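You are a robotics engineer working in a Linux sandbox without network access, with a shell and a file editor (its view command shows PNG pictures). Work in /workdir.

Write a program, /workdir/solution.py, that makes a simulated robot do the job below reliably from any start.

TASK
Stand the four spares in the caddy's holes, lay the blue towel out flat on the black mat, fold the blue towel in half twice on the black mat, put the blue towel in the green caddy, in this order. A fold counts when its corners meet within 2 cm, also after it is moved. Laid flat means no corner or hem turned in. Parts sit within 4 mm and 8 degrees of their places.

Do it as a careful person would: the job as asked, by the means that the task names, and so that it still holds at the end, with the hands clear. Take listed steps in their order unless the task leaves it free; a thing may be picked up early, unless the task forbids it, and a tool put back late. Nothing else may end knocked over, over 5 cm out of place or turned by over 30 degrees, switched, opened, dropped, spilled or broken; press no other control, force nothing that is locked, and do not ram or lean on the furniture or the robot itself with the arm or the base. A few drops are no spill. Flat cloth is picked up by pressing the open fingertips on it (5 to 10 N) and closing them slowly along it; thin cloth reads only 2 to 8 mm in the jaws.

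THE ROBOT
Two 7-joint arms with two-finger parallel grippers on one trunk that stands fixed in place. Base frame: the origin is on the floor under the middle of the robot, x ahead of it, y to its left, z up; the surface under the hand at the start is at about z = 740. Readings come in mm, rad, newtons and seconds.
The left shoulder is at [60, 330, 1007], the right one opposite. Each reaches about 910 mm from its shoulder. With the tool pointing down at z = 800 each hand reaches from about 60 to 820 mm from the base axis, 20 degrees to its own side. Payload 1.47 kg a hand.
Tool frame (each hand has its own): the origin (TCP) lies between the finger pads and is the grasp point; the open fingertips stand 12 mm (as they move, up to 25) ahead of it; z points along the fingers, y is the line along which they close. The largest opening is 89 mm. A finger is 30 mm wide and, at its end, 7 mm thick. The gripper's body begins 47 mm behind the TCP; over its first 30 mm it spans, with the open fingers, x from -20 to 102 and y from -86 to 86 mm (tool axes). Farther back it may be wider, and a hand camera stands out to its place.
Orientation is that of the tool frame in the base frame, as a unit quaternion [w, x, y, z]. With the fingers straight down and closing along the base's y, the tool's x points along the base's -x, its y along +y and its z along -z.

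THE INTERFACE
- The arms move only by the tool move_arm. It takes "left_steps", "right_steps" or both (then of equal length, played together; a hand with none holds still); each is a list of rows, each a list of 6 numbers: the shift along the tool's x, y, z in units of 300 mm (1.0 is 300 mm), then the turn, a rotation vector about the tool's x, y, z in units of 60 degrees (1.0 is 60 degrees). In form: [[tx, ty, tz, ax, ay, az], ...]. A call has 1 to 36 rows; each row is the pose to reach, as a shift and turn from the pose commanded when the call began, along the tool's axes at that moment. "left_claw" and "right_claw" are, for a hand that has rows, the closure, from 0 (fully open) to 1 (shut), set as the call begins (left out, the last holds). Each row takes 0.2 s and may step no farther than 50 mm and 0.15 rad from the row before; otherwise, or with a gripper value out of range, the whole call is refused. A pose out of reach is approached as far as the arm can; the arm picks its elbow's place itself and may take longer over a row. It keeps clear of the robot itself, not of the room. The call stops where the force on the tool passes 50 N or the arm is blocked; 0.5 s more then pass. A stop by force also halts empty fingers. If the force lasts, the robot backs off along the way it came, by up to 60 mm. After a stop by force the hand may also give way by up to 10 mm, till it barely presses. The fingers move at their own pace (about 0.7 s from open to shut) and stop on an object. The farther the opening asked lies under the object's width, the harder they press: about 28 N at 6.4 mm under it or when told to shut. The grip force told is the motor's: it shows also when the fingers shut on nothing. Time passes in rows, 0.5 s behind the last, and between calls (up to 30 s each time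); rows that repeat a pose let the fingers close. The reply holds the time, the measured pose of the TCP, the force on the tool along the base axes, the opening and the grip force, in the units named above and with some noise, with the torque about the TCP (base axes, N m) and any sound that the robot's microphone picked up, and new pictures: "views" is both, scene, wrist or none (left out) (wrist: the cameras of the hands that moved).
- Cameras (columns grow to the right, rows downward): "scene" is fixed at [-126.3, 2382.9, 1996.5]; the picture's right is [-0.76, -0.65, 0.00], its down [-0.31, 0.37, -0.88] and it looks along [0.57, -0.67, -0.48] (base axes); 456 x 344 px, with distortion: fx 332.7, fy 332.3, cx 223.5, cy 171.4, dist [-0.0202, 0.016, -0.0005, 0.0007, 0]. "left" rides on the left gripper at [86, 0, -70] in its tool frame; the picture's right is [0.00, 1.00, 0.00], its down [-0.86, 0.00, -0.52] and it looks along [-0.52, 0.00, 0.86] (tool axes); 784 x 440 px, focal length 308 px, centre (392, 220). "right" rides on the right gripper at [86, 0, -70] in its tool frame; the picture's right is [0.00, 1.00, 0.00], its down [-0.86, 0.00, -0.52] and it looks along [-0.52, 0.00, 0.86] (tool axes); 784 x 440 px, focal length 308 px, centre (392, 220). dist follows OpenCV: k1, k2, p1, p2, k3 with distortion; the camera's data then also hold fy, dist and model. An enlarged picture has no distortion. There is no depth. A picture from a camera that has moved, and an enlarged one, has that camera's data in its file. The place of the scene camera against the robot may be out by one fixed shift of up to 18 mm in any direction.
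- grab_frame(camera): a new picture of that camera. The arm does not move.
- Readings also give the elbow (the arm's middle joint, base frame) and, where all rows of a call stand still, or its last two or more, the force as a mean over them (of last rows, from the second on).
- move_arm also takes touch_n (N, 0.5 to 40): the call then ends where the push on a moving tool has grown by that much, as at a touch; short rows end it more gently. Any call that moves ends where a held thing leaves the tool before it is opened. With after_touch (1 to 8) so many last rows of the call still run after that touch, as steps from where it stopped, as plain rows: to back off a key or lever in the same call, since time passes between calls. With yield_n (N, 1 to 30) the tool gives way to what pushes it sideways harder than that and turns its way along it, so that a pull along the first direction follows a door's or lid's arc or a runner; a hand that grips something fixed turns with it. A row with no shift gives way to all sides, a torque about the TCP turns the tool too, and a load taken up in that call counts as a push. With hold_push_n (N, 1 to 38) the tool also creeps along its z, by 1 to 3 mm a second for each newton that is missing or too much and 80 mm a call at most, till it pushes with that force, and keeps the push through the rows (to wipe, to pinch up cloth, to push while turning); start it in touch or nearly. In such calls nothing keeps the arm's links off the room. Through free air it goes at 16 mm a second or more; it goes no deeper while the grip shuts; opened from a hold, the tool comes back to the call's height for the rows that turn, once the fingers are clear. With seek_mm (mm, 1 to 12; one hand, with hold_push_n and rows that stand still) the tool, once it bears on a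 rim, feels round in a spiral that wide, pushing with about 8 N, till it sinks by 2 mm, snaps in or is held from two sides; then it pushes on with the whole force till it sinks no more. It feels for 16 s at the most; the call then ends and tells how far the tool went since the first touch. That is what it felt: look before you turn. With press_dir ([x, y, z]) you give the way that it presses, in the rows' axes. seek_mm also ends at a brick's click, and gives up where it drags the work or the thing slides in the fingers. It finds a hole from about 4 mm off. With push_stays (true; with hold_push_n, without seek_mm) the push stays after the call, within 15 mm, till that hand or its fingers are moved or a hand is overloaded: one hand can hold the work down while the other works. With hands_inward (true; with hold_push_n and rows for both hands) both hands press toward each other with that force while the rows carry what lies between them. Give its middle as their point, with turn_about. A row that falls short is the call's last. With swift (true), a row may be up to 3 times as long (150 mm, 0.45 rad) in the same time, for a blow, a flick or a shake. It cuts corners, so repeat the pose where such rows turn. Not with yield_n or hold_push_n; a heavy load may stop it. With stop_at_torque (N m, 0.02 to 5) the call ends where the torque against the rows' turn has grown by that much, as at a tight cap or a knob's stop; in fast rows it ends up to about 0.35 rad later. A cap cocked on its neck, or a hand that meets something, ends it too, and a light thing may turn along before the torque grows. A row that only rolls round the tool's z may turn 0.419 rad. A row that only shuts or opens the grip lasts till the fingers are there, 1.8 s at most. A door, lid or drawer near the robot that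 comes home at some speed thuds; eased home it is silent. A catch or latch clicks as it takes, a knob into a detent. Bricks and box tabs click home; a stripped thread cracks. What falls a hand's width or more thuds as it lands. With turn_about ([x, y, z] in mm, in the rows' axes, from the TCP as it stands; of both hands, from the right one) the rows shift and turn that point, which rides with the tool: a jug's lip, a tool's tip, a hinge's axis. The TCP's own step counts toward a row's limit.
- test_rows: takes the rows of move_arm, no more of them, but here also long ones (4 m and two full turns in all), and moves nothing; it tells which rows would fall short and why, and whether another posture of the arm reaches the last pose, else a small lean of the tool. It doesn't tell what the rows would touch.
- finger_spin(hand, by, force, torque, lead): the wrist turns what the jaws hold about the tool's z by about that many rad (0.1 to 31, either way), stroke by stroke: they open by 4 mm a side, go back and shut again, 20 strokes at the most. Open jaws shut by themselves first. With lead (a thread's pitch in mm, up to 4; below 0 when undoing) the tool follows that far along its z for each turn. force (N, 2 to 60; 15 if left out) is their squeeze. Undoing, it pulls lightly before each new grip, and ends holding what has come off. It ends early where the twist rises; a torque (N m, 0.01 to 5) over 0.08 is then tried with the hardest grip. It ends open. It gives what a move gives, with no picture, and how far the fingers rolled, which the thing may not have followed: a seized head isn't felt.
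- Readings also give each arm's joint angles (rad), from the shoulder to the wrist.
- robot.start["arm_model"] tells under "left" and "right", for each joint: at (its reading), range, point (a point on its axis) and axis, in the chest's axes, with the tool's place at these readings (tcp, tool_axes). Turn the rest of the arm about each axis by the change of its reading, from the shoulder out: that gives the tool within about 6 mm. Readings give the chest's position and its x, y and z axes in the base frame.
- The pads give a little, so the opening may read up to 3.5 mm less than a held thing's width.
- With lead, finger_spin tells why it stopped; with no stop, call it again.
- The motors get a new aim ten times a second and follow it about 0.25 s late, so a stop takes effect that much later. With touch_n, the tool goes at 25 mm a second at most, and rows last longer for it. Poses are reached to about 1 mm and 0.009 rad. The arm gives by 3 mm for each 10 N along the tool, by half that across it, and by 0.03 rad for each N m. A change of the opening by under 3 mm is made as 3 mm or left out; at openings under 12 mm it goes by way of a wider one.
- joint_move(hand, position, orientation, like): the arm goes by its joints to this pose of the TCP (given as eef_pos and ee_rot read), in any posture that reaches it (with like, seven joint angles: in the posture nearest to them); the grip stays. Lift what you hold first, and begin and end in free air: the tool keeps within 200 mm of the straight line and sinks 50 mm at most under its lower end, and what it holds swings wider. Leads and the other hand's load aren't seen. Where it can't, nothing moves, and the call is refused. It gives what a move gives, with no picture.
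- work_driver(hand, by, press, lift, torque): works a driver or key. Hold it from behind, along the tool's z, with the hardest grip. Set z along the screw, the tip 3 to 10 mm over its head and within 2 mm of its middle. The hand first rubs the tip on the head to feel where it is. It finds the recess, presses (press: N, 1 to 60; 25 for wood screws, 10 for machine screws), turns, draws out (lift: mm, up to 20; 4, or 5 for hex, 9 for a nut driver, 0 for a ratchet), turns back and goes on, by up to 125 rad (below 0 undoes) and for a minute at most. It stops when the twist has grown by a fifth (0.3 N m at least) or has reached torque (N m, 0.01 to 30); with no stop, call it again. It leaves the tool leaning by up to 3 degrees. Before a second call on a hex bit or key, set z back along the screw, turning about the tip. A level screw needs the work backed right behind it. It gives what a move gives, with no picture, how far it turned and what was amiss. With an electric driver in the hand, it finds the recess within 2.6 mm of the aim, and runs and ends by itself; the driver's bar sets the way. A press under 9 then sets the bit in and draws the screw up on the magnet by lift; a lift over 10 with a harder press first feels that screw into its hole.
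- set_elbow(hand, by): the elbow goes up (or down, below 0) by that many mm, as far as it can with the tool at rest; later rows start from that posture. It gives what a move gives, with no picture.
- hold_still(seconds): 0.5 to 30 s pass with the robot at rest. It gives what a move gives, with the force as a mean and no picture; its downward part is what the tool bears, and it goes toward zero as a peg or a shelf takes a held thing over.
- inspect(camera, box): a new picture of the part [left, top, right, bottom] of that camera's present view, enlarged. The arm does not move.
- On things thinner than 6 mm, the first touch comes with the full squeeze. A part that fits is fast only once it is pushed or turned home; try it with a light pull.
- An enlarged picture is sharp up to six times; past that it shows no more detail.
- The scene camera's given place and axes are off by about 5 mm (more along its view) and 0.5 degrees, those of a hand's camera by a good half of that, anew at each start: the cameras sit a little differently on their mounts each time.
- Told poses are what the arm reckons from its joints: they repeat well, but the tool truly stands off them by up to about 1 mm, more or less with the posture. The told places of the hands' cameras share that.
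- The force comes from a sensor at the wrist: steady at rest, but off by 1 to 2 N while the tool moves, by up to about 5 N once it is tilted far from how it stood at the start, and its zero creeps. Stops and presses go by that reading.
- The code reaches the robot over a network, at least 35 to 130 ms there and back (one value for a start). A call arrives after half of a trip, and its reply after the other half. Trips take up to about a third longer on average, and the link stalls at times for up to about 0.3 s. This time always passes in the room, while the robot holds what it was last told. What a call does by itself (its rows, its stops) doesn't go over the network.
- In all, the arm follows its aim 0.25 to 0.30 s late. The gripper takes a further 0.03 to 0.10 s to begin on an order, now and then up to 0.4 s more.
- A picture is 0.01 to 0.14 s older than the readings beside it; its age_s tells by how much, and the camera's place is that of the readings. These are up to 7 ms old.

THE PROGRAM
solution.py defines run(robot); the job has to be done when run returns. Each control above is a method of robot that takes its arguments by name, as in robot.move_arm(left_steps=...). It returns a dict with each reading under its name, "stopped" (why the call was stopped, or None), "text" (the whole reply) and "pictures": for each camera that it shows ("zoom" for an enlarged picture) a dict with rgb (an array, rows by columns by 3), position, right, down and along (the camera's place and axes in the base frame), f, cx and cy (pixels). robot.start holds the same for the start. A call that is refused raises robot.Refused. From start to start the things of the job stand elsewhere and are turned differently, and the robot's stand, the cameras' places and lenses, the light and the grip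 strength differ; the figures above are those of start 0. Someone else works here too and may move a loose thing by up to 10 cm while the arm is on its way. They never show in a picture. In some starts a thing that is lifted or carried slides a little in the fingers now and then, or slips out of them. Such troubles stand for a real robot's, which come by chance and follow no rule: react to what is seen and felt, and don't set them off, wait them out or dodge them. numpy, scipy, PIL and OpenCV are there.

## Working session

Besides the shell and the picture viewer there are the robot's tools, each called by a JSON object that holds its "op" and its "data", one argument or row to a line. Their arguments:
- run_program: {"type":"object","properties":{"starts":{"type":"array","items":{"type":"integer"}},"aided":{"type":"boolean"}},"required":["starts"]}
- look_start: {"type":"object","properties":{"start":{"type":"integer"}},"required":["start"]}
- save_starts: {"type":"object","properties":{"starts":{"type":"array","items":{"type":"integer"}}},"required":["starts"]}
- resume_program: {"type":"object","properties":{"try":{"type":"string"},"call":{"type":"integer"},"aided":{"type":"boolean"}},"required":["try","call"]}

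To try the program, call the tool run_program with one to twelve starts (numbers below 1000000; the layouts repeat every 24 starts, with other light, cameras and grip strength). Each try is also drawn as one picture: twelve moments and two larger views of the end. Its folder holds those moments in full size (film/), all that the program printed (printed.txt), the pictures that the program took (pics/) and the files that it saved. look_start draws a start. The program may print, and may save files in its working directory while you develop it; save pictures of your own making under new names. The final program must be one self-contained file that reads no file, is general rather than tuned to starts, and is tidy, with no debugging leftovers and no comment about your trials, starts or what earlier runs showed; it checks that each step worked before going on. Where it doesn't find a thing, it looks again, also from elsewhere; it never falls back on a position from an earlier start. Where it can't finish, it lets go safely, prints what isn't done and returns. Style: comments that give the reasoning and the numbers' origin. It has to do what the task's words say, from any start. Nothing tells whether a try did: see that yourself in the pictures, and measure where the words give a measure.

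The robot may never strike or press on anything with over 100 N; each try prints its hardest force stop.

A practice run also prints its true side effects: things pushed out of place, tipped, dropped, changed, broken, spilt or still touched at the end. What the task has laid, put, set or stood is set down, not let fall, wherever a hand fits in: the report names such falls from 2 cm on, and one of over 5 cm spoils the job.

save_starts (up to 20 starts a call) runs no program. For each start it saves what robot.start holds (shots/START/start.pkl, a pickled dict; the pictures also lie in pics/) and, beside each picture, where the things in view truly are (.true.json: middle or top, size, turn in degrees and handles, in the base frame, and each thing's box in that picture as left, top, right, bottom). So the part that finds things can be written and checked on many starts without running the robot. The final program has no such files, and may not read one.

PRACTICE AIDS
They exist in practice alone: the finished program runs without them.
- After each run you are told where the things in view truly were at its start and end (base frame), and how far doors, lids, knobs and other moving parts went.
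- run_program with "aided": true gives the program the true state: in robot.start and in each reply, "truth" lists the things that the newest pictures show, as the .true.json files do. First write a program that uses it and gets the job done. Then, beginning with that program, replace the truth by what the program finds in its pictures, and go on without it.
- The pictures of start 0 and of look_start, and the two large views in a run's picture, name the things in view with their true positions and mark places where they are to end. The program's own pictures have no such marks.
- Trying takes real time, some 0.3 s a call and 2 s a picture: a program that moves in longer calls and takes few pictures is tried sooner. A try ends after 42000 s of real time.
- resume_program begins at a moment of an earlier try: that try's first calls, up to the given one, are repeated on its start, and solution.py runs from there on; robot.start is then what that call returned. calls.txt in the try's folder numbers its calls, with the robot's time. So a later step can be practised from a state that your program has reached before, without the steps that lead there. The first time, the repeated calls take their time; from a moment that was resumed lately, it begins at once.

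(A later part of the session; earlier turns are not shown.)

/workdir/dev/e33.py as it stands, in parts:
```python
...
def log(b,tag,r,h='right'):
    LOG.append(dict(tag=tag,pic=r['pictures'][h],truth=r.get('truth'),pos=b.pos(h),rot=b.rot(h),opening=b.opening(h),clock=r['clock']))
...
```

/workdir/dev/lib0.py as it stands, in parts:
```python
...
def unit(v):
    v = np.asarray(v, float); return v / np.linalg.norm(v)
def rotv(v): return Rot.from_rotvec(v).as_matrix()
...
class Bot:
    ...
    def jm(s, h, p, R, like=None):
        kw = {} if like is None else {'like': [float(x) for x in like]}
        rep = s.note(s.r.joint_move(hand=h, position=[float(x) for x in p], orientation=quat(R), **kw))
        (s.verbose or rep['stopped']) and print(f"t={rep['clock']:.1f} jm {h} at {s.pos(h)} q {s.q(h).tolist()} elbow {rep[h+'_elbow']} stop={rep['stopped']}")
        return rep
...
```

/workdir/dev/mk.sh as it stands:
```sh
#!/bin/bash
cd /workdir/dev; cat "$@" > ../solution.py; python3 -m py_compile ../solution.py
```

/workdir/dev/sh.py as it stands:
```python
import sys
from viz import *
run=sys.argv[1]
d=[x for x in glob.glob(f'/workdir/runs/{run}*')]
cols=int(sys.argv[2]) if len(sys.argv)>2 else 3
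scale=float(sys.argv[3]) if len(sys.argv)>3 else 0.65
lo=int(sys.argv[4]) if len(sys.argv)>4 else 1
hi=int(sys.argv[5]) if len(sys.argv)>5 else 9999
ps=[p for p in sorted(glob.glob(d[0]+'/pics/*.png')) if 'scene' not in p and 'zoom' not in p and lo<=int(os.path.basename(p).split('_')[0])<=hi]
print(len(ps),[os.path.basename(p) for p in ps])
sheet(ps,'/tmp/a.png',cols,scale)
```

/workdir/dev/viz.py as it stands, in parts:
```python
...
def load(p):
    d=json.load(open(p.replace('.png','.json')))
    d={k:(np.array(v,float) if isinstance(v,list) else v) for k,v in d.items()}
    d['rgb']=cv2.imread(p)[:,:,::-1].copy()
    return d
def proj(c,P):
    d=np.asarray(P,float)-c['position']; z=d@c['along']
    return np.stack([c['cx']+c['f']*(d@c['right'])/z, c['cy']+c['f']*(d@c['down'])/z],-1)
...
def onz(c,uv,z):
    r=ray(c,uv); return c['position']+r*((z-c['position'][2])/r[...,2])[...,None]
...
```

{"op": "run_program", "data": {
  "starts": [1,2,3,4,5,6],
  "aided": true
}}

```text
start 1: the program crashed; ended at 9 s after 3 calls; force stops 0; side effects: none; picture: runs/041_start1/film.png
truly, at the start (base frame, mm): grease pot middle [620.0, -47.0, 770.0], turned -89.0 degrees; oil phial middle [707.0, -102.0, 785.0], turned -69.0 degrees; plug carton middle [709.0, -173.0, 780.0], turned -66.0 degrees; tube spanner middle [586.0, -175.0, 778.0], turned -71.0 degrees; blue towel middle [727.0, 218.0, 759.0], its own corners [[699.0, 221.0, 741.0], [672.0, 152.0, 765.0], [665.0, 182.0, 772.0], [830.0, 277.0, 741.0]], 23% lying open; black mat top [690.0, -85.0, 743.0], turned -90.0 degrees; green caddy top [648.0, -405.0, 744.0], turned -90.0 degrees
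truly, at the end (base frame, mm): grease pot middle [620.0, -47.0, 770.0], turned -89.0 degrees; oil phial middle [707.0, -102.0, 785.0], turned -69.0 degrees; plug carton middle [709.0, -173.0, 780.0], turned -66.0 degrees; tube spanner middle [586.0, -175.0, 778.0], turned -71.0 degrees; blue towel middle [727.0, 218.0, 759.0], its own corners [[699.0, 221.0, 741.0], [672.0, 152.0, 765.0], [665.0, 182.0, 772.0], [830.0, 277.0, 741.0]], 23% lying open; black mat top [690.0, -85.0, 743.0], turned -90.0 degrees; green caddy top [648.0, -405.0, 744.0], turned -90.0 degrees; green caddy middle [675.0, -405.0, 757.0], turned -90.0 degrees
Traceback (most recent call last):
  File "solution.py", line 315, in run
    log(b,'over',b.note(robot.grab_frame(camera='right'))); log(b,'overL',b.note(robot.grab_frame(camera='left')),'left')
    ~~~^^^^^^^^^^^^^^^^^^^^^^^^^^^^^^^^^^^^^^^^^^^^^^^^^^^
  File "solution.py", line 281, in log
    LOG.append(dict(tag=tag,pic=r['pictures'][h],truth=r.get('truth'),pos=b.pos(h),rot=b.rot(h),opening=b.opening(h),clock=r['clock']))
                                                                                                                           ~^^^^^^^^^
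KeyError: 'clock'

start 2: the program crashed; ended at 9 s after 3 calls; force stops 0; side effects: none; picture: runs/041_start2/film.png
truly, at the start (base frame, mm): grease pot middle [667.0, 8.0, 770.0], turned -114.0 degrees; oil phial middle [695.0, -90.0, 785.0], turned -99.0 degrees; plug carton middle [683.0, -198.0, 780.0], turned -113.0 degrees; tube spanner middle [627.0, -121.0, 778.0], turned -95.0 degrees; blue towel middle [727.0, 218.0, 759.0], its own corners [[699.0, 221.0, 741.0], [672.0, 152.0, 765.0], [665.0, 182.0, 772.0], [830.0, 277.0, 741.0]], 23% lying open; black mat top [690.0, -85.0, 743.0], turned -90.0 degrees; green caddy top [648.0, -405.0, 744.0], turned -90.0 degrees; green caddy middle [675.0, -405.0, 757.0], turned -90.0 degrees
truly, at the end (base frame, mm): grease pot middle [667.0, 8.0, 770.0], turned -114.0 degrees; oil phial middle [695.0, -90.0, 785.0], turned -99.0 degrees; plug carton middle [683.0, -198.0, 780.0], turned -113.0 degrees; tube spanner middle [627.0, -121.0, 778.0], turned -95.0 degrees; blue towel middle [727.0, 218.0, 759.0], its own corners [[699.0, 221.0, 741.0], [672.0, 152.0, 765.0], [665.0, 182.0, 772.0], [830.0, 277.0, 741.0]], 23% lying open; black mat top [690.0, -85.0, 743.0], turned -90.0 degrees; green caddy top [648.0, -405.0, 744.0], turned -90.0 degrees; green caddy middle [675.0, -405.0, 757.0], turned -90.0 degrees
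Traceback (most recent call last):
  File "solution.py", line 315, in run
    log(b,'over',b.note(robot.grab_frame(camera='right'))); log(b,'overL',b.note(robot.grab_frame(camera='left')),'left')
    ~~~^^^^^^^^^^^^^^^^^^^^^^^^^^^^^^^^^^^^^^^^^^^^^^^^^^^
  File "solution.py", line 281, in log
    LOG.append(dict(tag=tag,pic=r['pictures'][h],truth=r.get('truth'),pos=b.pos(h),rot=b.rot(h),opening=b.opening(h),clock=r['clock']))
                                                                                                                           ~^^^^^^^^^
KeyError: 'clock'

start 3: the program crashed; ended at 9 s after 3 calls; force stops 0; side effects: none; picture: runs/041_start3/film.png
truly, at the start (base frame, mm): grease pot middle [676.0, -16.0, 770.0], turned -111.0 degrees; oil phial middle [718.0, -226.0, 785.0], turned -101.0 degrees; plug carton middle [743.0, -152.0, 780.0], turned -83.0 degrees; tube spanner middle [608.0, -121.0, 778.0], turned -63.0 degrees; blue towel middle [727.0, 218.0, 759.0], its own corners [[699.0, 221.0, 741.0], [672.0, 152.0, 765.0], [665.0, 182.0, 772.0], [830.0, 277.0, 741.0]], 23% lying open; black mat top [690.0, -85.0, 743.0], turned -90.0 degrees; green caddy top [648.0, -405.0, 744.0], turned -90.0 degrees; green caddy middle [675.0, -405.0, 757.0], turned -90.0 degrees
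truly, at the end (base frame, mm): grease pot middle [676.0, -16.0, 770.0], turned -111.0 degrees; oil phial middle [718.0, -226.0, 785.0], turned -101.0 degrees; plug carton middle [743.0, -152.0, 780.0], turned -83.0 degrees; tube spanner middle [608.0, -121.0, 778.0], turned -63.0 degrees; blue towel middle [727.0, 218.0, 759.0], its own corners [[699.0, 221.0, 741.0], [672.0, 152.0, 765.0], [665.0, 182.0, 772.0], [830.0, 277.0, 741.0]], 23% lying open; black mat top [690.0, -85.0, 743.0], turned -90.0 degrees; green caddy top [648.0, -405.0, 744.0], turned -90.0 degrees; green caddy middle [675.0, -405.0, 757.0], turned -90.0 degrees
Traceback (most recent call last):
  File "solution.py", line 315, in run
    log(b,'over',b.note(robot.grab_frame(camera='right'))); log(b,'overL',b.note(robot.grab_frame(camera='left')),'left')
    ~~~^^^^^^^^^^^^^^^^^^^^^^^^^^^^^^^^^^^^^^^^^^^^^^^^^^^
  File "solution.py", line 281, in log
    LOG.append(dict(tag=tag,pic=r['pictures'][h],truth=r.get('truth'),pos=b.pos(h),rot=b.rot(h),opening=b.opening(h),clock=r['clock']))
                                                                                                                           ~^^^^^^^^^
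KeyError: 'clock'

start 4: the program crashed; ended at 9 s after 3 calls; force stops 0; side effects: none; picture: runs/041_start4/film.png
truly, at the start (base frame, mm): grease pot middle [662.0, -25.0, 770.0], turned -92.0 degrees; oil phial middle [657.0, -200.0, 785.0], turned -98.0 degrees; plug carton middle [725.0, -171.0, 780.0], turned -102.0 degrees; tube spanner middle [599.0, -175.0, 778.0], turned -108.0 degrees; blue towel middle [727.0, 218.0, 759.0], its own corners [[699.0, 221.0, 741.0], [672.0, 152.0, 765.0], [665.0, 182.0, 772.0], [830.0, 277.0, 741.0]], 23% lying open; black mat top [690.0, -85.0, 743.0], turned -90.0 degrees; green caddy top [648.0, -405.0, 744.0], turned -90.0 degrees
truly, at the end (base frame, mm): grease pot middle [662.0, -25.0, 770.0], turned -92.0 degrees; oil phial middle [657.0, -200.0, 785.0], turned -98.0 degrees; plug carton middle [725.0, -171.0, 780.0], turned -102.0 degrees; tube spanner middle [599.0, -175.0, 778.0], turned -108.0 degrees; blue towel middle [727.0, 218.0, 759.0], its own corners [[699.0, 221.0, 741.0], [672.0, 152.0, 765.0], [665.0, 182.0, 772.0], [830.0, 277.0, 741.0]], 23% lying open; black mat top [690.0, -85.0, 743.0], turned -90.0 degrees; green caddy top [648.0, -405.0, 744.0], turned -90.0 degrees; green caddy middle [675.0, -405.0, 757.0], turned -90.0 degrees
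Traceback (most recent call last):
  File "solution.py", line 315, in run
    log(b,'over',b.note(robot.grab_frame(camera='right'))); log(b,'overL',b.note(robot.grab_frame(camera='left')),'left')
    ~~~^^^^^^^^^^^^^^^^^^^^^^^^^^^^^^^^^^^^^^^^^^^^^^^^^^^
  File "solution.py", line 281, in log
    LOG.append(dict(tag=tag,pic=r['pictures'][h],truth=r.get('truth'),pos=b.pos(h),rot=b.rot(h),opening=b.opening(h),clock=r['clock']))
                                                                                                                           ~^^^^^^^^^
KeyError: 'clock'

start 5: the program crashed; ended at 8 s after 3 calls; force stops 0; side effects: none; picture: runs/041_start5/film.png
truly, at the start (base frame, mm): grease pot middle [641.0, -32.0, 770.0], turned -106.0 degrees; oil phial middle [735.0, -223.0, 785.0], turned -78.0 degrees; plug carton middle [659.0, -211.0, 780.0], turned -124.0 degrees; tube spanner middle [610.0, -180.0, 778.0], turned -96.0 degrees; blue towel middle [727.0, 218.0, 759.0], its own corners [[699.0, 221.0, 741.0], [672.0, 152.0, 765.0], [665.0, 182.0, 772.0], [830.0, 277.0, 741.0]], 23% lying open; black mat top [690.0, -85.0, 743.0], turned -90.0 degrees; green caddy top [648.0, -405.0, 744.0], turned -90.0 degrees; green caddy middle [675.0, -405.0, 757.0], turned -90.0 degrees
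truly, at the end (base frame, mm): grease pot middle [641.0, -32.0, 770.0], turned -106.0 degrees; oil phial middle [735.0, -223.0, 785.0], turned -78.0 degrees; plug carton middle [659.0, -211.0, 780.0], turned -124.0 degrees; tube spanner middle [610.0, -180.0, 778.0], turned -96.0 degrees; blue towel middle [727.0, 218.0, 759.0], its own corners [[699.0, 221.0, 741.0], [672.0, 152.0, 765.0], [665.0, 182.0, 772.0], [830.0, 277.0, 741.0]], 23% lying open; black mat top [690.0, -85.0, 743.0], turned -90.0 degrees; green caddy top [648.0, -405.0, 744.0], turned -90.0 degrees; green caddy middle [675.0, -405.0, 757.0], turned -90.0 degrees
Traceback (most recent call last):
  File "solution.py", line 315, in run
    log(b,'over',b.note(robot.grab_frame(camera='right'))); log(b,'overL',b.note(robot.grab_frame(camera='left')),'left')
    ~~~^^^^^^^^^^^^^^^^^^^^^^^^^^^^^^^^^^^^^^^^^^^^^^^^^^^
  File "solution.py", line 281, in log
    LOG.append(dict(tag=tag,pic=r['pictures'][h],truth=r.get('truth'),pos=b.pos(h),rot=b.rot(h),opening=b.opening(h),clock=r['clock']))
                                                                                                                           ~^^^^^^^^^
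KeyError: 'clock'

start 6: the program crashed; ended at 8 s after 3 calls; force stops 0; side effects: none; picture: runs/041_start6/film.png
truly, at the start (base frame, mm): grease pot middle [555.0, -72.0, 770.0], turned -118.0 degrees; oil phial middle [700.0, -113.0, 785.0], turned -92.0 degrees; plug carton middle [671.0, -229.0, 780.0], turned -71.0 degrees; tube spanner middle [614.0, -135.0, 778.0], turned -111.0 degrees; blue towel middle [727.0, 218.0, 759.0], its own corners [[699.0, 221.0, 741.0], [672.0, 152.0, 765.0], [665.0, 182.0, 772.0], [830.0, 277.0, 741.0]], 23% lying open; black mat top [690.0, -85.0, 743.0], turned -90.0 degrees; green caddy top [648.0, -405.0, 744.0], turned -90.0 degrees
truly, at the end (base frame, mm): grease pot middle [555.0, -72.0, 770.0], turned -118.0 degrees; oil phial middle [700.0, -113.0, 785.0], turned -92.0 degrees; plug carton middle [671.0, -229.0, 780.0], turned -71.0 degrees; tube spanner middle [614.0, -135.0, 778.0], turned -111.0 degrees; blue towel middle [727.0, 218.0, 759.0], its own corners [[699.0, 221.0, 741.0], [672.0, 152.0, 765.0], [665.0, 182.0, 772.0], [830.0, 277.0, 741.0]], 23% lying open; black mat top [690.0, -85.0, 743.0], turned -90.0 degrees; green caddy top [648.0, -405.0, 744.0], turned -90.0 degrees; green caddy middle [675.0, -405.0, 757.0], turned -90.0 degrees
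Traceback (most recent call last):
  File "solution.py", line 315, in run
    log(b,'over',b.note(robot.grab_frame(camera='right'))); log(b,'overL',b.note(robot.grab_frame(camera='left')),'left')
    ~~~^^^^^^^^^^^^^^^^^^^^^^^^^^^^^^^^^^^^^^^^^^^^^^^^^^^
  File "solution.py", line 281, in log
    LOG.append(dict(tag=tag,pic=r['pictures'][h],truth=r.get('truth'),pos=b.pos(h),rot=b.rot(h),opening=b.opening(h),clock=r['clock']))
                                                                                                                           ~^^^^^^^^^
KeyError: 'clock'
```

```bash
cd /workdir/dev; sed -i "s/clock=r\['clock'\]))/clock=b.last['clock']))/" e33.py; ./mk.sh lib0.py lib1.py lib2.py e33.py; rm -rf ../runs/041_*
```

```text
(no output)
```

{"op": "run_program", "data": {
  "starts": [1,2,3,4,5,6],
  "aided": true
}}

```text
start 1: the program ran to its end; ended at 104 s after 43 calls; force stops 0; side effects: none; picture: runs/042_start1/film.png
truly, at the start (base frame, mm): grease pot middle [620.0, -47.0, 770.0], turned -89.0 degrees; oil phial middle [707.0, -102.0, 785.0], turned -69.0 degrees; plug carton middle [709.0, -173.0, 780.0], turned -66.0 degrees; tube spanner middle [586.0, -175.0, 778.0], turned -71.0 degrees; blue towel middle [727.0, 218.0, 759.0], its own corners [[699.0, 221.0, 741.0], [672.0, 152.0, 765.0], [665.0, 182.0, 772.0], [830.0, 277.0, 741.0]], 23% lying open; black mat top [690.0, -85.0, 743.0], turned -90.0 degrees; green caddy top [648.0, -405.0, 744.0], turned -90.0 degrees
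truly, at the end (base frame, mm): grease pot middle [796.0, -341.0, 771.0], turned -100.0 degrees; oil phial middle [794.0, -392.0, 786.0], turned -78.0 degrees; plug carton middle [794.0, -434.0, 781.0], turned -90.0 degrees; tube spanner middle [795.0, -473.0, 779.0], turned -95.0 degrees; blue towel middle [727.0, 218.0, 759.0], its own corners [[699.0, 221.0, 741.0], [672.0, 152.0, 765.0], [665.0, 182.0, 772.0], [830.0, 277.0, 741.0]], 23% lying open; black mat top [690.0, -85.0, 743.0], turned -90.0 degrees; green caddy top [648.0, -405.0, 744.0], turned -90.0 degrees; green caddy middle [675.0, -405.0, 757.0], turned -90.0 degrees
tube spanner in hand 21.6 [ 0.   0.9 -0.1] {'tilt': 0}
t=27.4 right at [ 789.6 -471.7  842.9] err [ 0.6 -0.2 24.4] 0.2deg open 21.3 F [ 0.2 -0.7 -0.5] q [-0.09, 0.81, -0.13, 1.38, 0.02, 0.52, 0.18] stop=stopped in row 5 (right hand): the force on the tool changed by as much as was asked; the 
SEEK stopped in row 4 (right hand): it sank and bears again, or is held from two sides; the commanded pose is now the measured one [  2.7  -3.8 -35.9] 44.9
grease pot in hand 40.3 [ 0.4 -0.   0.2] {'tilt': 1}
plug carton in hand 24.1 [-0.5  0.8  0.6] {'tilt': 0}
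oil phial in hand 31.6 [0.3 0.2 0.2] {'tilt': 1}
real 100.62027144432068

start 2: the program ran to its end; ended at 89 s after 42 calls; force stops 0; side effects: none; picture: runs/042_start2/film.png
truly, at the start (base frame, mm): grease pot middle [667.0, 8.0, 770.0], turned -114.0 degrees; oil phial middle [695.0, -90.0, 785.0], turned -99.0 degrees; plug carton middle [683.0, -198.0, 780.0], turned -113.0 degrees; tube spanner middle [627.0, -121.0, 778.0], turned -95.0 degrees; blue towel middle [727.0, 218.0, 759.0], its own corners [[699.0, 221.0, 741.0], [672.0, 152.0, 765.0], [665.0, 182.0, 772.0], [830.0, 277.0, 741.0]], 23% lying open; black mat top [690.0, -85.0, 743.0], turned -90.0 degrees; green caddy top [648.0, -405.0, 744.0], turned -90.0 degrees; green caddy middle [675.0, -405.0, 757.0], turned -90.0 degrees
truly, at the end (base frame, mm): grease pot middle [796.0, -341.0, 771.0], turned -124.0 degrees; oil phial middle [795.0, -390.0, 786.0], turned -109.0 degrees; plug carton middle [795.0, -433.0, 781.0], turned -90.0 degrees; tube spanner middle [795.0, -473.0, 779.0], turned -117.0 degrees; blue towel middle [727.0, 218.0, 759.0], its own corners [[699.0, 221.0, 741.0], [672.0, 152.0, 765.0], [665.0, 182.0, 772.0], [830.0, 277.0, 741.0]], 23% lying open; black mat top [690.0, -85.0, 743.0], turned -90.0 degrees; green caddy top [648.0, -405.0, 744.0], turned -90.0 degrees; green caddy middle [675.0, -405.0, 757.0], turned -90.0 degrees
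tube spanner in hand 22.0 [0.2 0.  0.3] {'tilt': 1}
grease pot in hand 40.4 [-0.2  0.1 -0.4] {'tilt': 0}
plug carton in hand 24.0 [0.1 0.2 0.5] {'tilt': 1}
oil phial in hand 32.0 [1.1 0.6 0.1] {'tilt': 1}
real 84.08846879005432

start 3: the program ran to its end; ended at 90 s after 42 calls; force stops 0; side effects: none; picture: runs/042_start3/film.png
truly, at the start (base frame, mm): grease pot middle [676.0, -16.0, 770.0], turned -111.0 degrees; oil phial middle [718.0, -226.0, 785.0], turned -101.0 degrees; plug carton middle [743.0, -152.0, 780.0], turned -83.0 degrees; tube spanner middle [608.0, -121.0, 778.0], turned -63.0 degrees; blue towel middle [727.0, 218.0, 759.0], its own corners [[699.0, 221.0, 741.0], [672.0, 152.0, 765.0], [665.0, 182.0, 772.0], [830.0, 277.0, 741.0]], 23% lying open; black mat top [690.0, -85.0, 743.0], turned -90.0 degrees; green caddy top [648.0, -405.0, 744.0], turned -90.0 degrees; green caddy middle [675.0, -405.0, 757.0], turned -90.0 degrees
truly, at the end (base frame, mm): grease pot middle [796.0, -341.0, 771.0], turned -122.0 degrees; oil phial middle [794.0, -392.0, 786.0], turned -111.0 degrees; plug carton middle [794.0, -433.0, 781.0], turned -90.0 degrees; tube spanner middle [795.0, -474.0, 779.0], turned -84.0 degrees; blue towel middle [727.0, 218.0, 759.0], its own corners [[699.0, 221.0, 741.0], [672.0, 152.0, 765.0], [665.0, 182.0, 772.0], [830.0, 277.0, 741.0]], 23% lying open; black mat top [690.0, -85.0, 743.0], turned -90.0 degrees; green caddy top [648.0, -405.0, 744.0], turned -90.0 degrees; green caddy middle [675.0, -405.0, 757.0], turned -90.0 degrees
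tube spanner in hand 22.1 [-0.2 -0.8 -0.2] {'tilt': 0}
grease pot in hand 40.5 [ 0.3 -0.4  0.4] {'tilt': 0}
plug carton in hand 23.9 [-0.8 -0.   1. ] {'tilt': 1}
oil phial in hand 32.0 [ 1.  -0.5 -0.2] {'tilt': 1}
real 83.61060380935669

start 4: the program ran to its end; ended at 94 s after 43 calls; force stops 0; side effects: none; picture: runs/042_start4/film.png
truly, at the start (base frame, mm): grease pot middle [662.0, -25.0, 770.0], turned -92.0 degrees; oil phial middle [657.0, -200.0, 785.0], turned -98.0 degrees; plug carton middle [725.0, -171.0, 780.0], turned -102.0 degrees; tube spanner middle [599.0, -175.0, 778.0], turned -108.0 degrees; blue towel middle [727.0, 218.0, 759.0], its own corners [[699.0, 221.0, 741.0], [672.0, 152.0, 765.0], [665.0, 182.0, 772.0], [830.0, 277.0, 741.0]], 23% lying open; black mat top [690.0, -85.0, 743.0], turned -90.0 degrees; green caddy top [648.0, -405.0, 744.0], turned -90.0 degrees
truly, at the end (base frame, mm): grease pot middle [795.0, -341.0, 771.0], turned -101.0 degrees; oil phial middle [795.0, -390.0, 786.0], turned -108.0 degrees; plug carton middle [795.0, -435.0, 781.0], turned -89.0 degrees; tube spanner middle [795.0, -473.0, 779.0], turned -127.0 degrees; blue towel middle [727.0, 218.0, 759.0], its own corners [[699.0, 221.0, 741.0], [672.0, 152.0, 765.0], [665.0, 182.0, 772.0], [830.0, 277.0, 741.0]], 23% lying open; black mat top [690.0, -85.0, 743.0], turned -90.0 degrees; green caddy top [648.0, -405.0, 744.0], turned -90.0 degrees; green caddy middle [675.0, -405.0, 757.0], turned -90.0 degrees
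tube spanner in hand 21.4 [0.2 0.7 0.2] {'tilt': 1}
grease pot in hand 40.6 [ 1.   1.1 -0. ] {'tilt': 2}
plug carton in hand 24.2 [1.8 1.4 0.7] {'tilt': 1}
t=64.6 right at [ 789.  -433.5  847.4] err [ 0.6  0.  24.7] 0.1deg open 24.2 F [ 0.2 -0.2  0.6] q [-0.23, 0.78, 0.1, 1.43, 0.0, 0.51, -0.17] stop=stopped in row 4 (right hand): the force on the tool changed by as much as was asked; the 
SEEK stopped in row 4 (right hand): it sank and bears again, or is held from two sides; the commanded pose is now the measured one [ -0.9  -1.3 -34.9] 73.3
oil phial in hand 32.0 [0.5 1.4 0.6] {'tilt': 1}
real 90.2915108203888

start 5: the program ran to its end; ended at 58 s after 28 calls; force stops 0; side effects: none; picture: runs/042_start5/film.png
truly, at the start (base frame, mm): grease pot middle [641.0, -32.0, 770.0], turned -106.0 degrees; oil phial middle [735.0, -223.0, 785.0], turned -78.0 degrees; plug carton middle [659.0, -211.0, 780.0], turned -124.0 degrees; tube spanner middle [610.0, -180.0, 778.0], turned -96.0 degrees; blue towel middle [727.0, 218.0, 759.0], its own corners [[699.0, 221.0, 741.0], [672.0, 152.0, 765.0], [665.0, 182.0, 772.0], [830.0, 277.0, 741.0]], 23% lying open; black mat top [690.0, -85.0, 743.0], turned -90.0 degrees; green caddy top [648.0, -405.0, 744.0], turned -90.0 degrees; green caddy middle [675.0, -405.0, 757.0], turned -90.0 degrees
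truly, at the end (base frame, mm): grease pot middle [795.0, -341.0, 771.0], turned -116.0 degrees; oil phial middle [735.0, -223.0, 785.0], turned -78.0 degrees; plug carton middle [709.0, -183.0, 755.0], turned -62.0 degrees; tube spanner middle [794.0, -473.0, 779.0], turned -117.0 degrees; blue towel middle [727.0, 218.0, 759.0], its own corners [[699.0, 221.0, 741.0], [672.0, 152.0, 765.0], [665.0, 182.0, 772.0], [830.0, 277.0, 741.0]], 23% lying open; black mat top [690.0, -85.0, 743.0], turned -90.0 degrees; green caddy top [648.0, -405.0, 744.0], turned -90.0 degrees; green caddy middle [675.0, -405.0, 757.0], turned -90.0 degrees
tube spanner in hand 21.6 [-0.  -0.3  0.2] {'tilt': 1}
grease pot in hand 40.9 [-0.2 -0.1  0.2] {'tilt': 1}
t=58.4 right at [ 671.1 -251.   914.6] err [-62.  172.5   3.9] 26.8deg open 21.2 F [ 0.1  0.8 -0.3] q [0.3, 0.34, -0.13, 1.89, -0.4, 0.61, 0.95] stop=stopped in row 5 (right hand): the held thing left the tool; the commanded pose is now the
plug carton in hand 21.2 [  32.3   71.  -118.9] {'tilt': 90}
LOST clock: 58.4
left_eef_pos: [450.8, 330.3, 1119.4]
left_ee_rot: [0.001, 0.964, 0.001, 0.266]
left_ft_force: [0.1, -0.1, 0.4]
left_ft_torque: [0.03, 0.05, 0.03]
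left_opening: 88.7
left_grip_force: 0.1
left_joint angles: [0.211, -0.721, -0.157, 2.419, -0.171, 0.901, 0.136]
left_elbow: [-89.1, 369.8, 126
real 49.926854372024536

start 6: the program ran to its end; ended at 56 s after 28 calls; force stops 0; side effects: none; picture: runs/042_start6/film.png
truly, at the start (base frame, mm): grease pot middle [555.0, -72.0, 770.0], turned -118.0 degrees; oil phial middle [700.0, -113.0, 785.0], turned -92.0 degrees; plug carton middle [671.0, -229.0, 780.0], turned -71.0 degrees; tube spanner middle [614.0, -135.0, 778.0], turned -111.0 degrees; blue towel middle [727.0, 218.0, 759.0], its own corners [[699.0, 221.0, 741.0], [672.0, 152.0, 765.0], [665.0, 182.0, 772.0], [830.0, 277.0, 741.0]], 23% lying open; black mat top [690.0, -85.0, 743.0], turned -90.0 degrees; green caddy top [648.0, -405.0, 744.0], turned -90.0 degrees
truly, at the end (base frame, mm): grease pot middle [795.0, -341.0, 771.0], turned -127.0 degrees; oil phial middle [700.0, -113.0, 785.0], turned -92.0 degrees; plug carton middle [673.0, -230.0, 780.0], turned -73.0 degrees; tube spanner middle [794.0, -475.0, 779.0], turned -129.0 degrees; blue towel middle [727.0, 218.0, 759.0], its own corners [[699.0, 221.0, 741.0], [672.0, 152.0, 765.0], [665.0, 182.0, 772.0], [830.0, 277.0, 741.0]], 23% lying open; black mat top [690.0, -85.0, 743.0], turned -90.0 degrees; green caddy top [648.0, -405.0, 744.0], turned -90.0 degrees; green caddy middle [675.0, -405.0, 757.0], turned -90.0 degrees
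tube spanner in hand 21.6 [ 0.2 -0.5  0.5] {'tilt': 1}
grease pot in hand 40.7 [-0.6 -1.   0.8] {'tilt': 1}
t=55.8 right at [ 668.8 -240.3  915.2] err [-64.4 183.2   5.2] 18.1deg open 21.2 F [0.3 0.2 0.1] q [0.02, 0.29, 0.13, 1.99, 0.11, 0.44, -0.28] stop=stopped in row 4 (right hand): the held thing left the tool; the commanded pose is now the
plug carton in hand 21.2 [ -1.8   8.3 -95.2] {'tilt': 0}
LOST clock: 55.8
left_eef_pos: [449.6, 329.6, 1119.3]
left_ee_rot: [0.0, 0.963, 0.003, 0.268]
left_ft_force: [0.1, -0.4, 0.4]
left_ft_torque: [0.06, 0.04, 0.05]
left_opening: 88.8
left_grip_force: 0.1
left_joint angles: [0.208, -0.726, -0.15, 2.424, -0.175, 0.899, 0.145]
left_elbow: [-90.9, 370.0, 1260.1
real 49.94040632247925
```

```bash
cd /workdir/dev; ls ../runs | tail -8; python3 sh.py 042_start5 4 0.52; tail -8 ../runs/042_start5/calls.txt; tail -5 ../runs/042_start6/calls.txt
```

```text
039_start0
040_start0
042_start1
042_start2
042_start3
042_start4
042_start5
042_start6
16 ['004_right.png', '005_left.png', '007_right.png', '008_right.png', '010_right.png', '013_right.png', '014_right.png', '019_right.png', '021_right.png', '022_right.png', '025_right.png', '026_right.png', '031_right.png', '032_right.png', '034_right.png', '036_right.png']
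21 47.8 s move_arm
22 48.9 s move_arm
23 50.1 s move_arm
24 52.0 s move_arm
25 54.0 s move_arm
26 55.8 s move_arm
27 56.9 s move_arm
28 58.4 s move_arm
24 49.4 s move_arm
25 50.6 s move_arm
26 52.5 s move_arm
27 54.2 s move_arm
28 55.8 s move_arm
```

View /tmp/a.png

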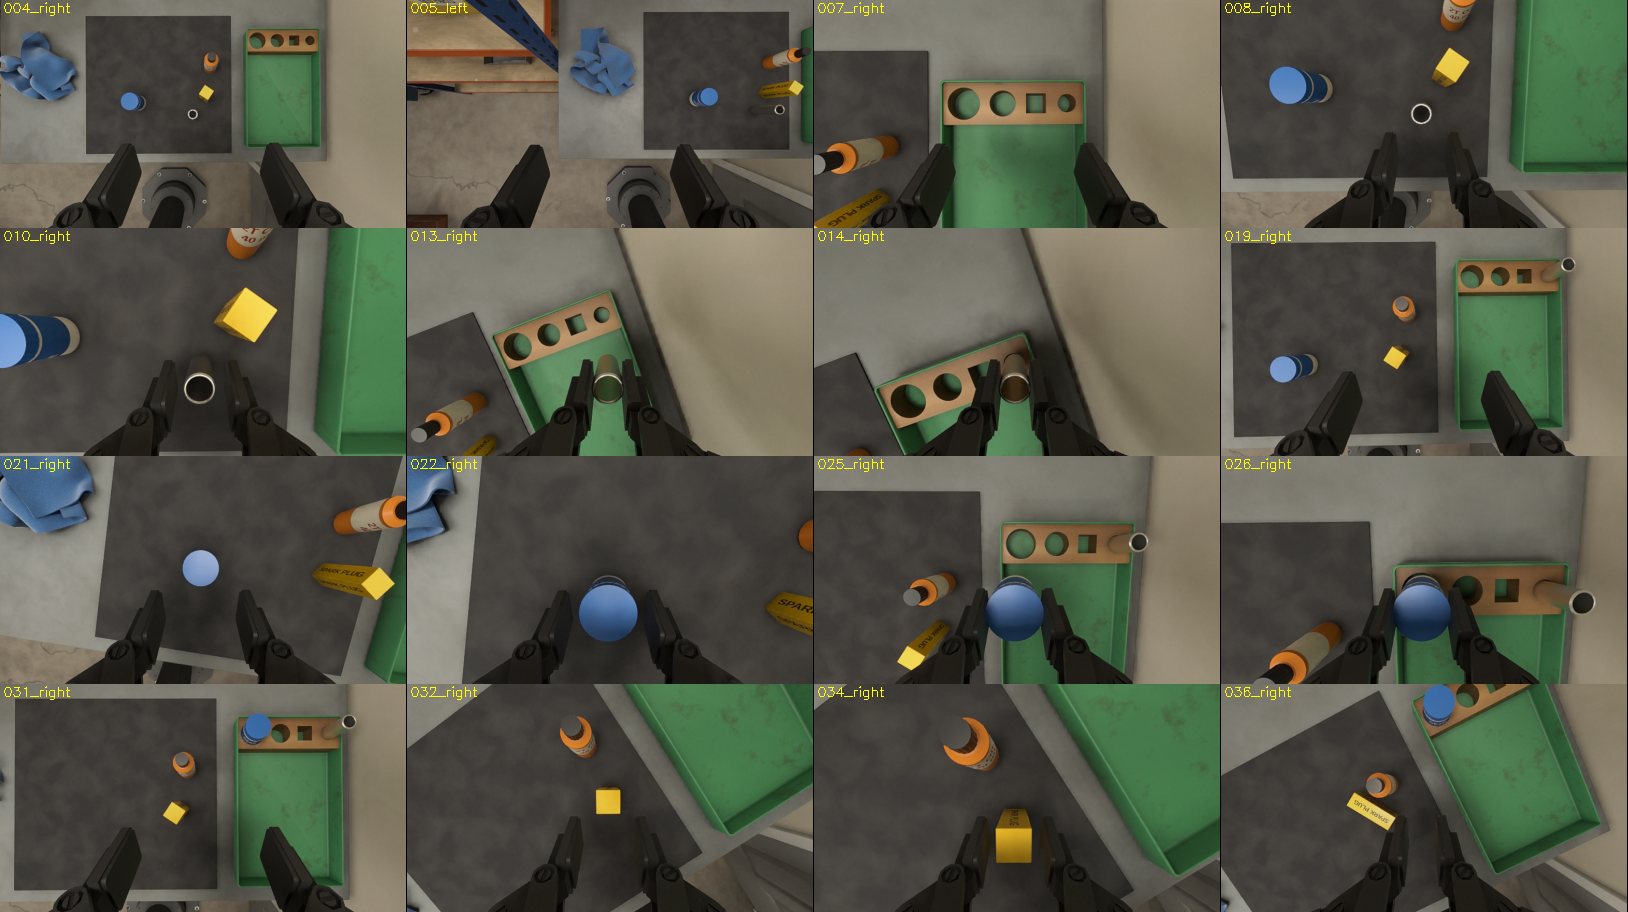

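```bash
cd /workdir/dev; cat > c1.py <<'E'
import pickle,glob,sys
from viz import *
from lib0 import *
from scipy.optimize import least_squares
from scipy.ndimage import map_coordinates
def A(c): return {k:(np.array(v,float) if isinstance(v,(list,tuple)) else v) for k,v in c.items()}
def edge_pts(c,a,b,z,w=8,n=30):
    g=cv2.GaussianBlur(c['rgb'].astype(np.float32).mean(2),(0,0),0.8)
    P=np.linspace(np.r_[a,z],np.r_[b,z],n+2)[1:-1]; uv=proj(c,P); d=unit(uv[-1]-uv[0]); nr=np.array([-d[1],d[0]])
    out=[]; t=np.arange(-w,w+.01,.25)
    for p,Q in zip(uv,P):
        if (Q-c['position'])@c['along']<50 or not(w+2<p[0]<782-w and w+2<p[1]<438-w): continue
        s=map_coordinates(g,(p[None]-.5+t[:,None]*nr).T[::-1],order=1); gr=np.abs(np.gradient(s)); i=int(round((np.arange(len(gr))*(gr>0.8*gr.max())).sum()/(gr>0.8*gr.max()).sum()))
        if gr[i]>1.5: out.append(p+t[i]*nr)
    return np.array(out).reshape(-1,2)
def corr(c,x):
    B=np.array([c['right'],c['down'],c['along']]).T; B2=B@rotv(np.radians(x[3:6]))
    return dict(c,position=c['position']+B@x[:3],right=B2[:,0],down=B2[:,1],along=B2[:,2])
C=[(505,-280),(875,-280),(875,110),(505,110)]
def truecal(L):
    cs=[A(l['pic']) for l in L if not l['tag'].endswith('L') and not l['tag'].startswith(('at','hover'))]
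    x=np.zeros(7)
    for w in (12,5):
        obs=[(c,k,edge_pts(corr(c,x),C[k],C[(k+1)%4],743,w)) for c in cs for k in range(4)]
        def res(x):
            r=[]
            for c,k,e in obs:
                if len(e)==0: continue
                P=onz(corr(c,x),e,743); ax=1 if k%2==0 else 0
                r.append(P[:,ax]-C[k][ax]-x[6]*np.sign(C[k][ax]-(690,-85)[ax]))
            return np.concatenate(r)
        s=least_squares(res,x,loss='cauchy',f_scale=0.5); x=s.x
    return x,np.median(np.abs(s.fun))
if __name__=='__main__':
    ims=[]
    for d in sorted(glob.glob('../runs/042*')):
        L=pickle.load(open(d+'/log.pkl','rb')); x,e=truecal(L); c=L[2]['pic']
        print(d,x.round(2).tolist(),round(e,2),c['f'],c['cx'],c['cy'],[k for k in c if k not in('rgb','position','right','down','along','f','cx','cy')])
        m=np.max([l['pic']['rgb'] for l in L if l['tag'] in('start','over','holes')],0)
        ims.append(cv2.resize(np.hstack([m[255:345,200:290],m[255:345,494:584]])[:,:,::-1],None,fx=3,fy=3,interpolation=cv2.INTER_CUBIC))
    cv2.imwrite('/tmp/a.png',np.vstack([np.hstack(ims[:3]),np.hstack(ims[3:])]))
E
python3 c1.py; python3 -c "
import pickle,glob
print({(round(p['f'],1),p['cx'],p['cy'],p['rgb'].shape) for f in glob.glob('/workdir/shots/*/start.pkl') for k,p in pickle.load(open(f,'rb'))['pictures'].items() if k!='scene'})"
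```

```text
../runs/042_start1 [-2.15, -1.46, 0.42, -0.1, 0.21, 0.11, -0.02] 0.37 307.7 392.0 220.0 ['age_s']
../runs/042_start2 [-1.5, -0.12, 0.09, -0.13, 0.17, 0.08, 0.06] 0.24 307.7 392.0 220.0 ['age_s']
../runs/042_start3 [-0.08, -4.46, 3.44, 0.27, -0.22, -0.26, 0.43] 0.23 307.7 392.0 220.0 ['age_s']
../runs/042_start4 [-3.31, -1.51, 4.25, 0.08, -0.06, -0.42, 0.26] 0.29 307.7 392.0 220.0 ['age_s']
../runs/042_start5 [2.01, 0.59, -0.58, 0.27, 0.23, 0.34, -0.22] 0.39 307.7 392.0 220.0 ['age_s']
../runs/042_start6 [0.67, 0.96, -1.66, 0.46, 0.03, -0.11, -0.1] 0.27 307.7 392.0 220.0 ['age_s']
{(307.7, 392.0, 220.0, (440, 784, 3))}
```

View /tmp/a.png

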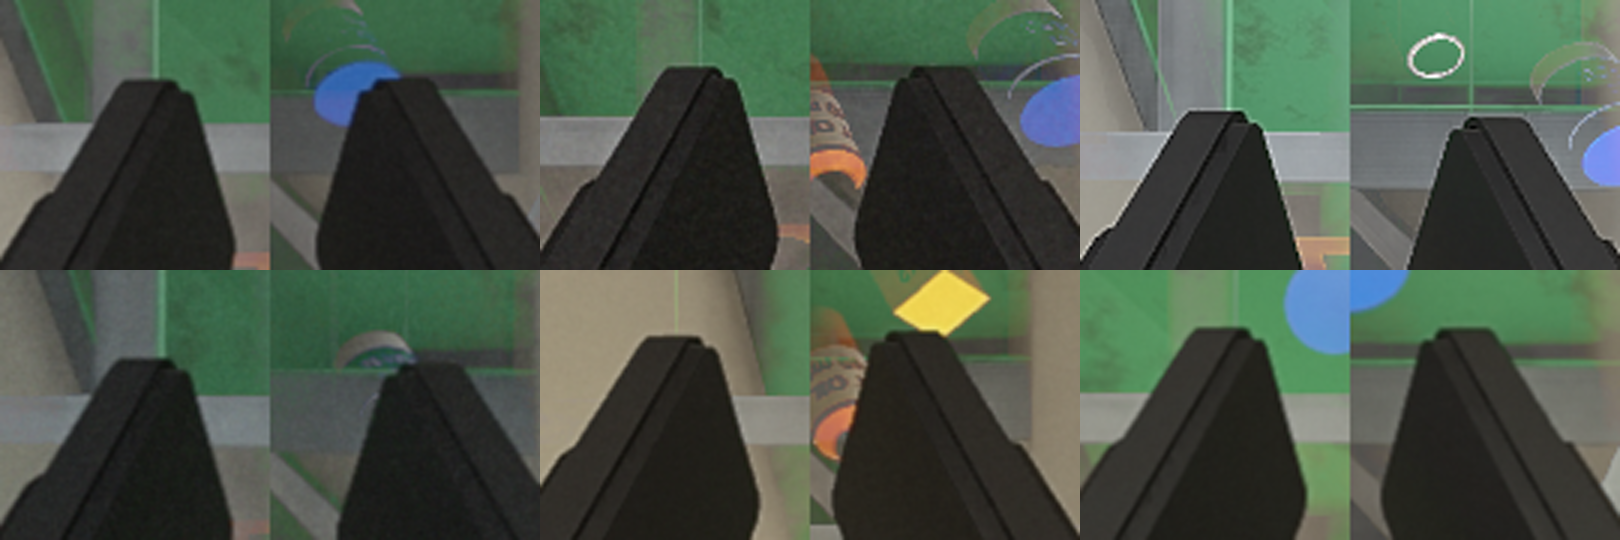

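```bash
cd /workdir/dev; cat > c2.py <<'E'
from c1 import *
ims=[]
for d in sorted(glob.glob('../runs/042*'))[:4]:
    L=pickle.load(open(d+'/log.pkl','rb')); row=[]
    for tag,box in [('pre oil phial',(312,130,472,290)),('after oil phial',(470,0,710,160)),('pre tube spanner',(312,130,472,290)),('over',(250,90,570,250))]:
        c=[l for l in L if l['tag']==tag][-1]['pic']; row.append(cv2.resize(c['rgb'][box[1]:box[3],box[0]:box[2],::-1],None,fx=1.8,fy=1.8,interpolation=cv2.INTER_CUBIC))
    ims.append(np.hstack(row))
cv2.imwrite('/tmp/a.png',np.vstack(ims))
for d in sorted(glob.glob('../runs/042*')):
    L=pickle.load(open(d+'/log.pkl','rb')); x,e=truecal(L); c=corr(A(L[2]['pic']),x); T={t['name']:t for t in L[2]['truth']}
    def at(P): u,v=proj(c,P).astype(int); return c['rgb'][v-1:v+2,u-1:u+2].reshape(-1,3).mean(0)
    mat=np.mean([at([xx,yy,743]) for xx in (800,850) for yy in (-250,-100,50)],0); g=mat.mean()/mat
    def hsv(P): return (cv2.cvtColor((at(P)*g/255).astype(np.float32)[None,None],cv2.COLOR_RGB2HSV)[0,0]*[1,100,255]).astype(int).tolist()
    print(mat,'table',hsv([700,140,740]),'wood',hsv([773,-412,772]),'green',hsv([650,-400,744]),'lid',hsv([*T['grease pot']['centre'][:2],797]),'carton',hsv([*T['plug carton']['centre'][:2],818]),'phial',hsv(np.r_[T['oil phial']['centre'][:2],811]+[-13,0,0]),'towel',hsv([727,218,780]))
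print([t for t in L[2]['truth'] if 'phial' in t['name'] or 'caddy' in t['name']])
E
python3 c2.py
```

```text
[55.6 54.8 56.1] table [194, 3, 94] wood [32, 51, 137] green [134, 41, 113] lid [216, 55, 189] carton [47, 79, 230] phial [28, 79, 179] towel [213, 56, 144]
[58.5 56.6 57.4] table [176, 3, 91] wood [32, 51, 152] green [134, 42, 130] lid [214, 63, 190] carton [48, 76, 239] phial [29, 79, 192] towel [213, 56, 139]
[70.2 70.9 73.8] table [178, 2, 114] wood [32, 49, 185] green [136, 40, 161] lid [212, 61, 225] carton [56, 52, 251] phial [30, 78, 229] towel [212, 53, 172]
[47.5 49.6 51.2] table [192, 2, 79] wood [31, 51, 136] green [135, 41, 113] lid [215, 62, 170] carton [46, 79, 220] phial [27, 73, 164] towel [214, 56, 122]
[60.3 57.2 53.5] table [187, 3, 93] wood [34, 50, 148] green [135, 41, 127] lid [215, 60, 195] carton [52, 63, 212] phial [30, 76, 188] towel [213, 56, 145]
[69.7 68.4 64.9] table [188, 4, 102] wood [32, 49, 175] green [135, 40, 149] lid [216, 55, 219] carton [54, 69, 247] phial [29, 78, 217] towel [214, 56, 167]
[{'name': 'oil phial', 'centre': [700.0, -113.0, 785.0], 'size': [32.0, 32.0, 84.0], 'yaw': -92.0, 'tilt': 0, 'foot_top_z': [743.0, 827.0]}, {'name': 'green caddy', 'top': [648.0, -405.0, 744.0], 'size': [178.0, 236.0], 'yaw': -90.0}, {'name': 'green caddy', 'centre': [675.0, -405.0, 757.0], 'size': [186.0, 300.0, 34.0], 'yaw': -90.0, 'tilt': 0, 'foot_top_z': [740.0, 774.0]}]
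```

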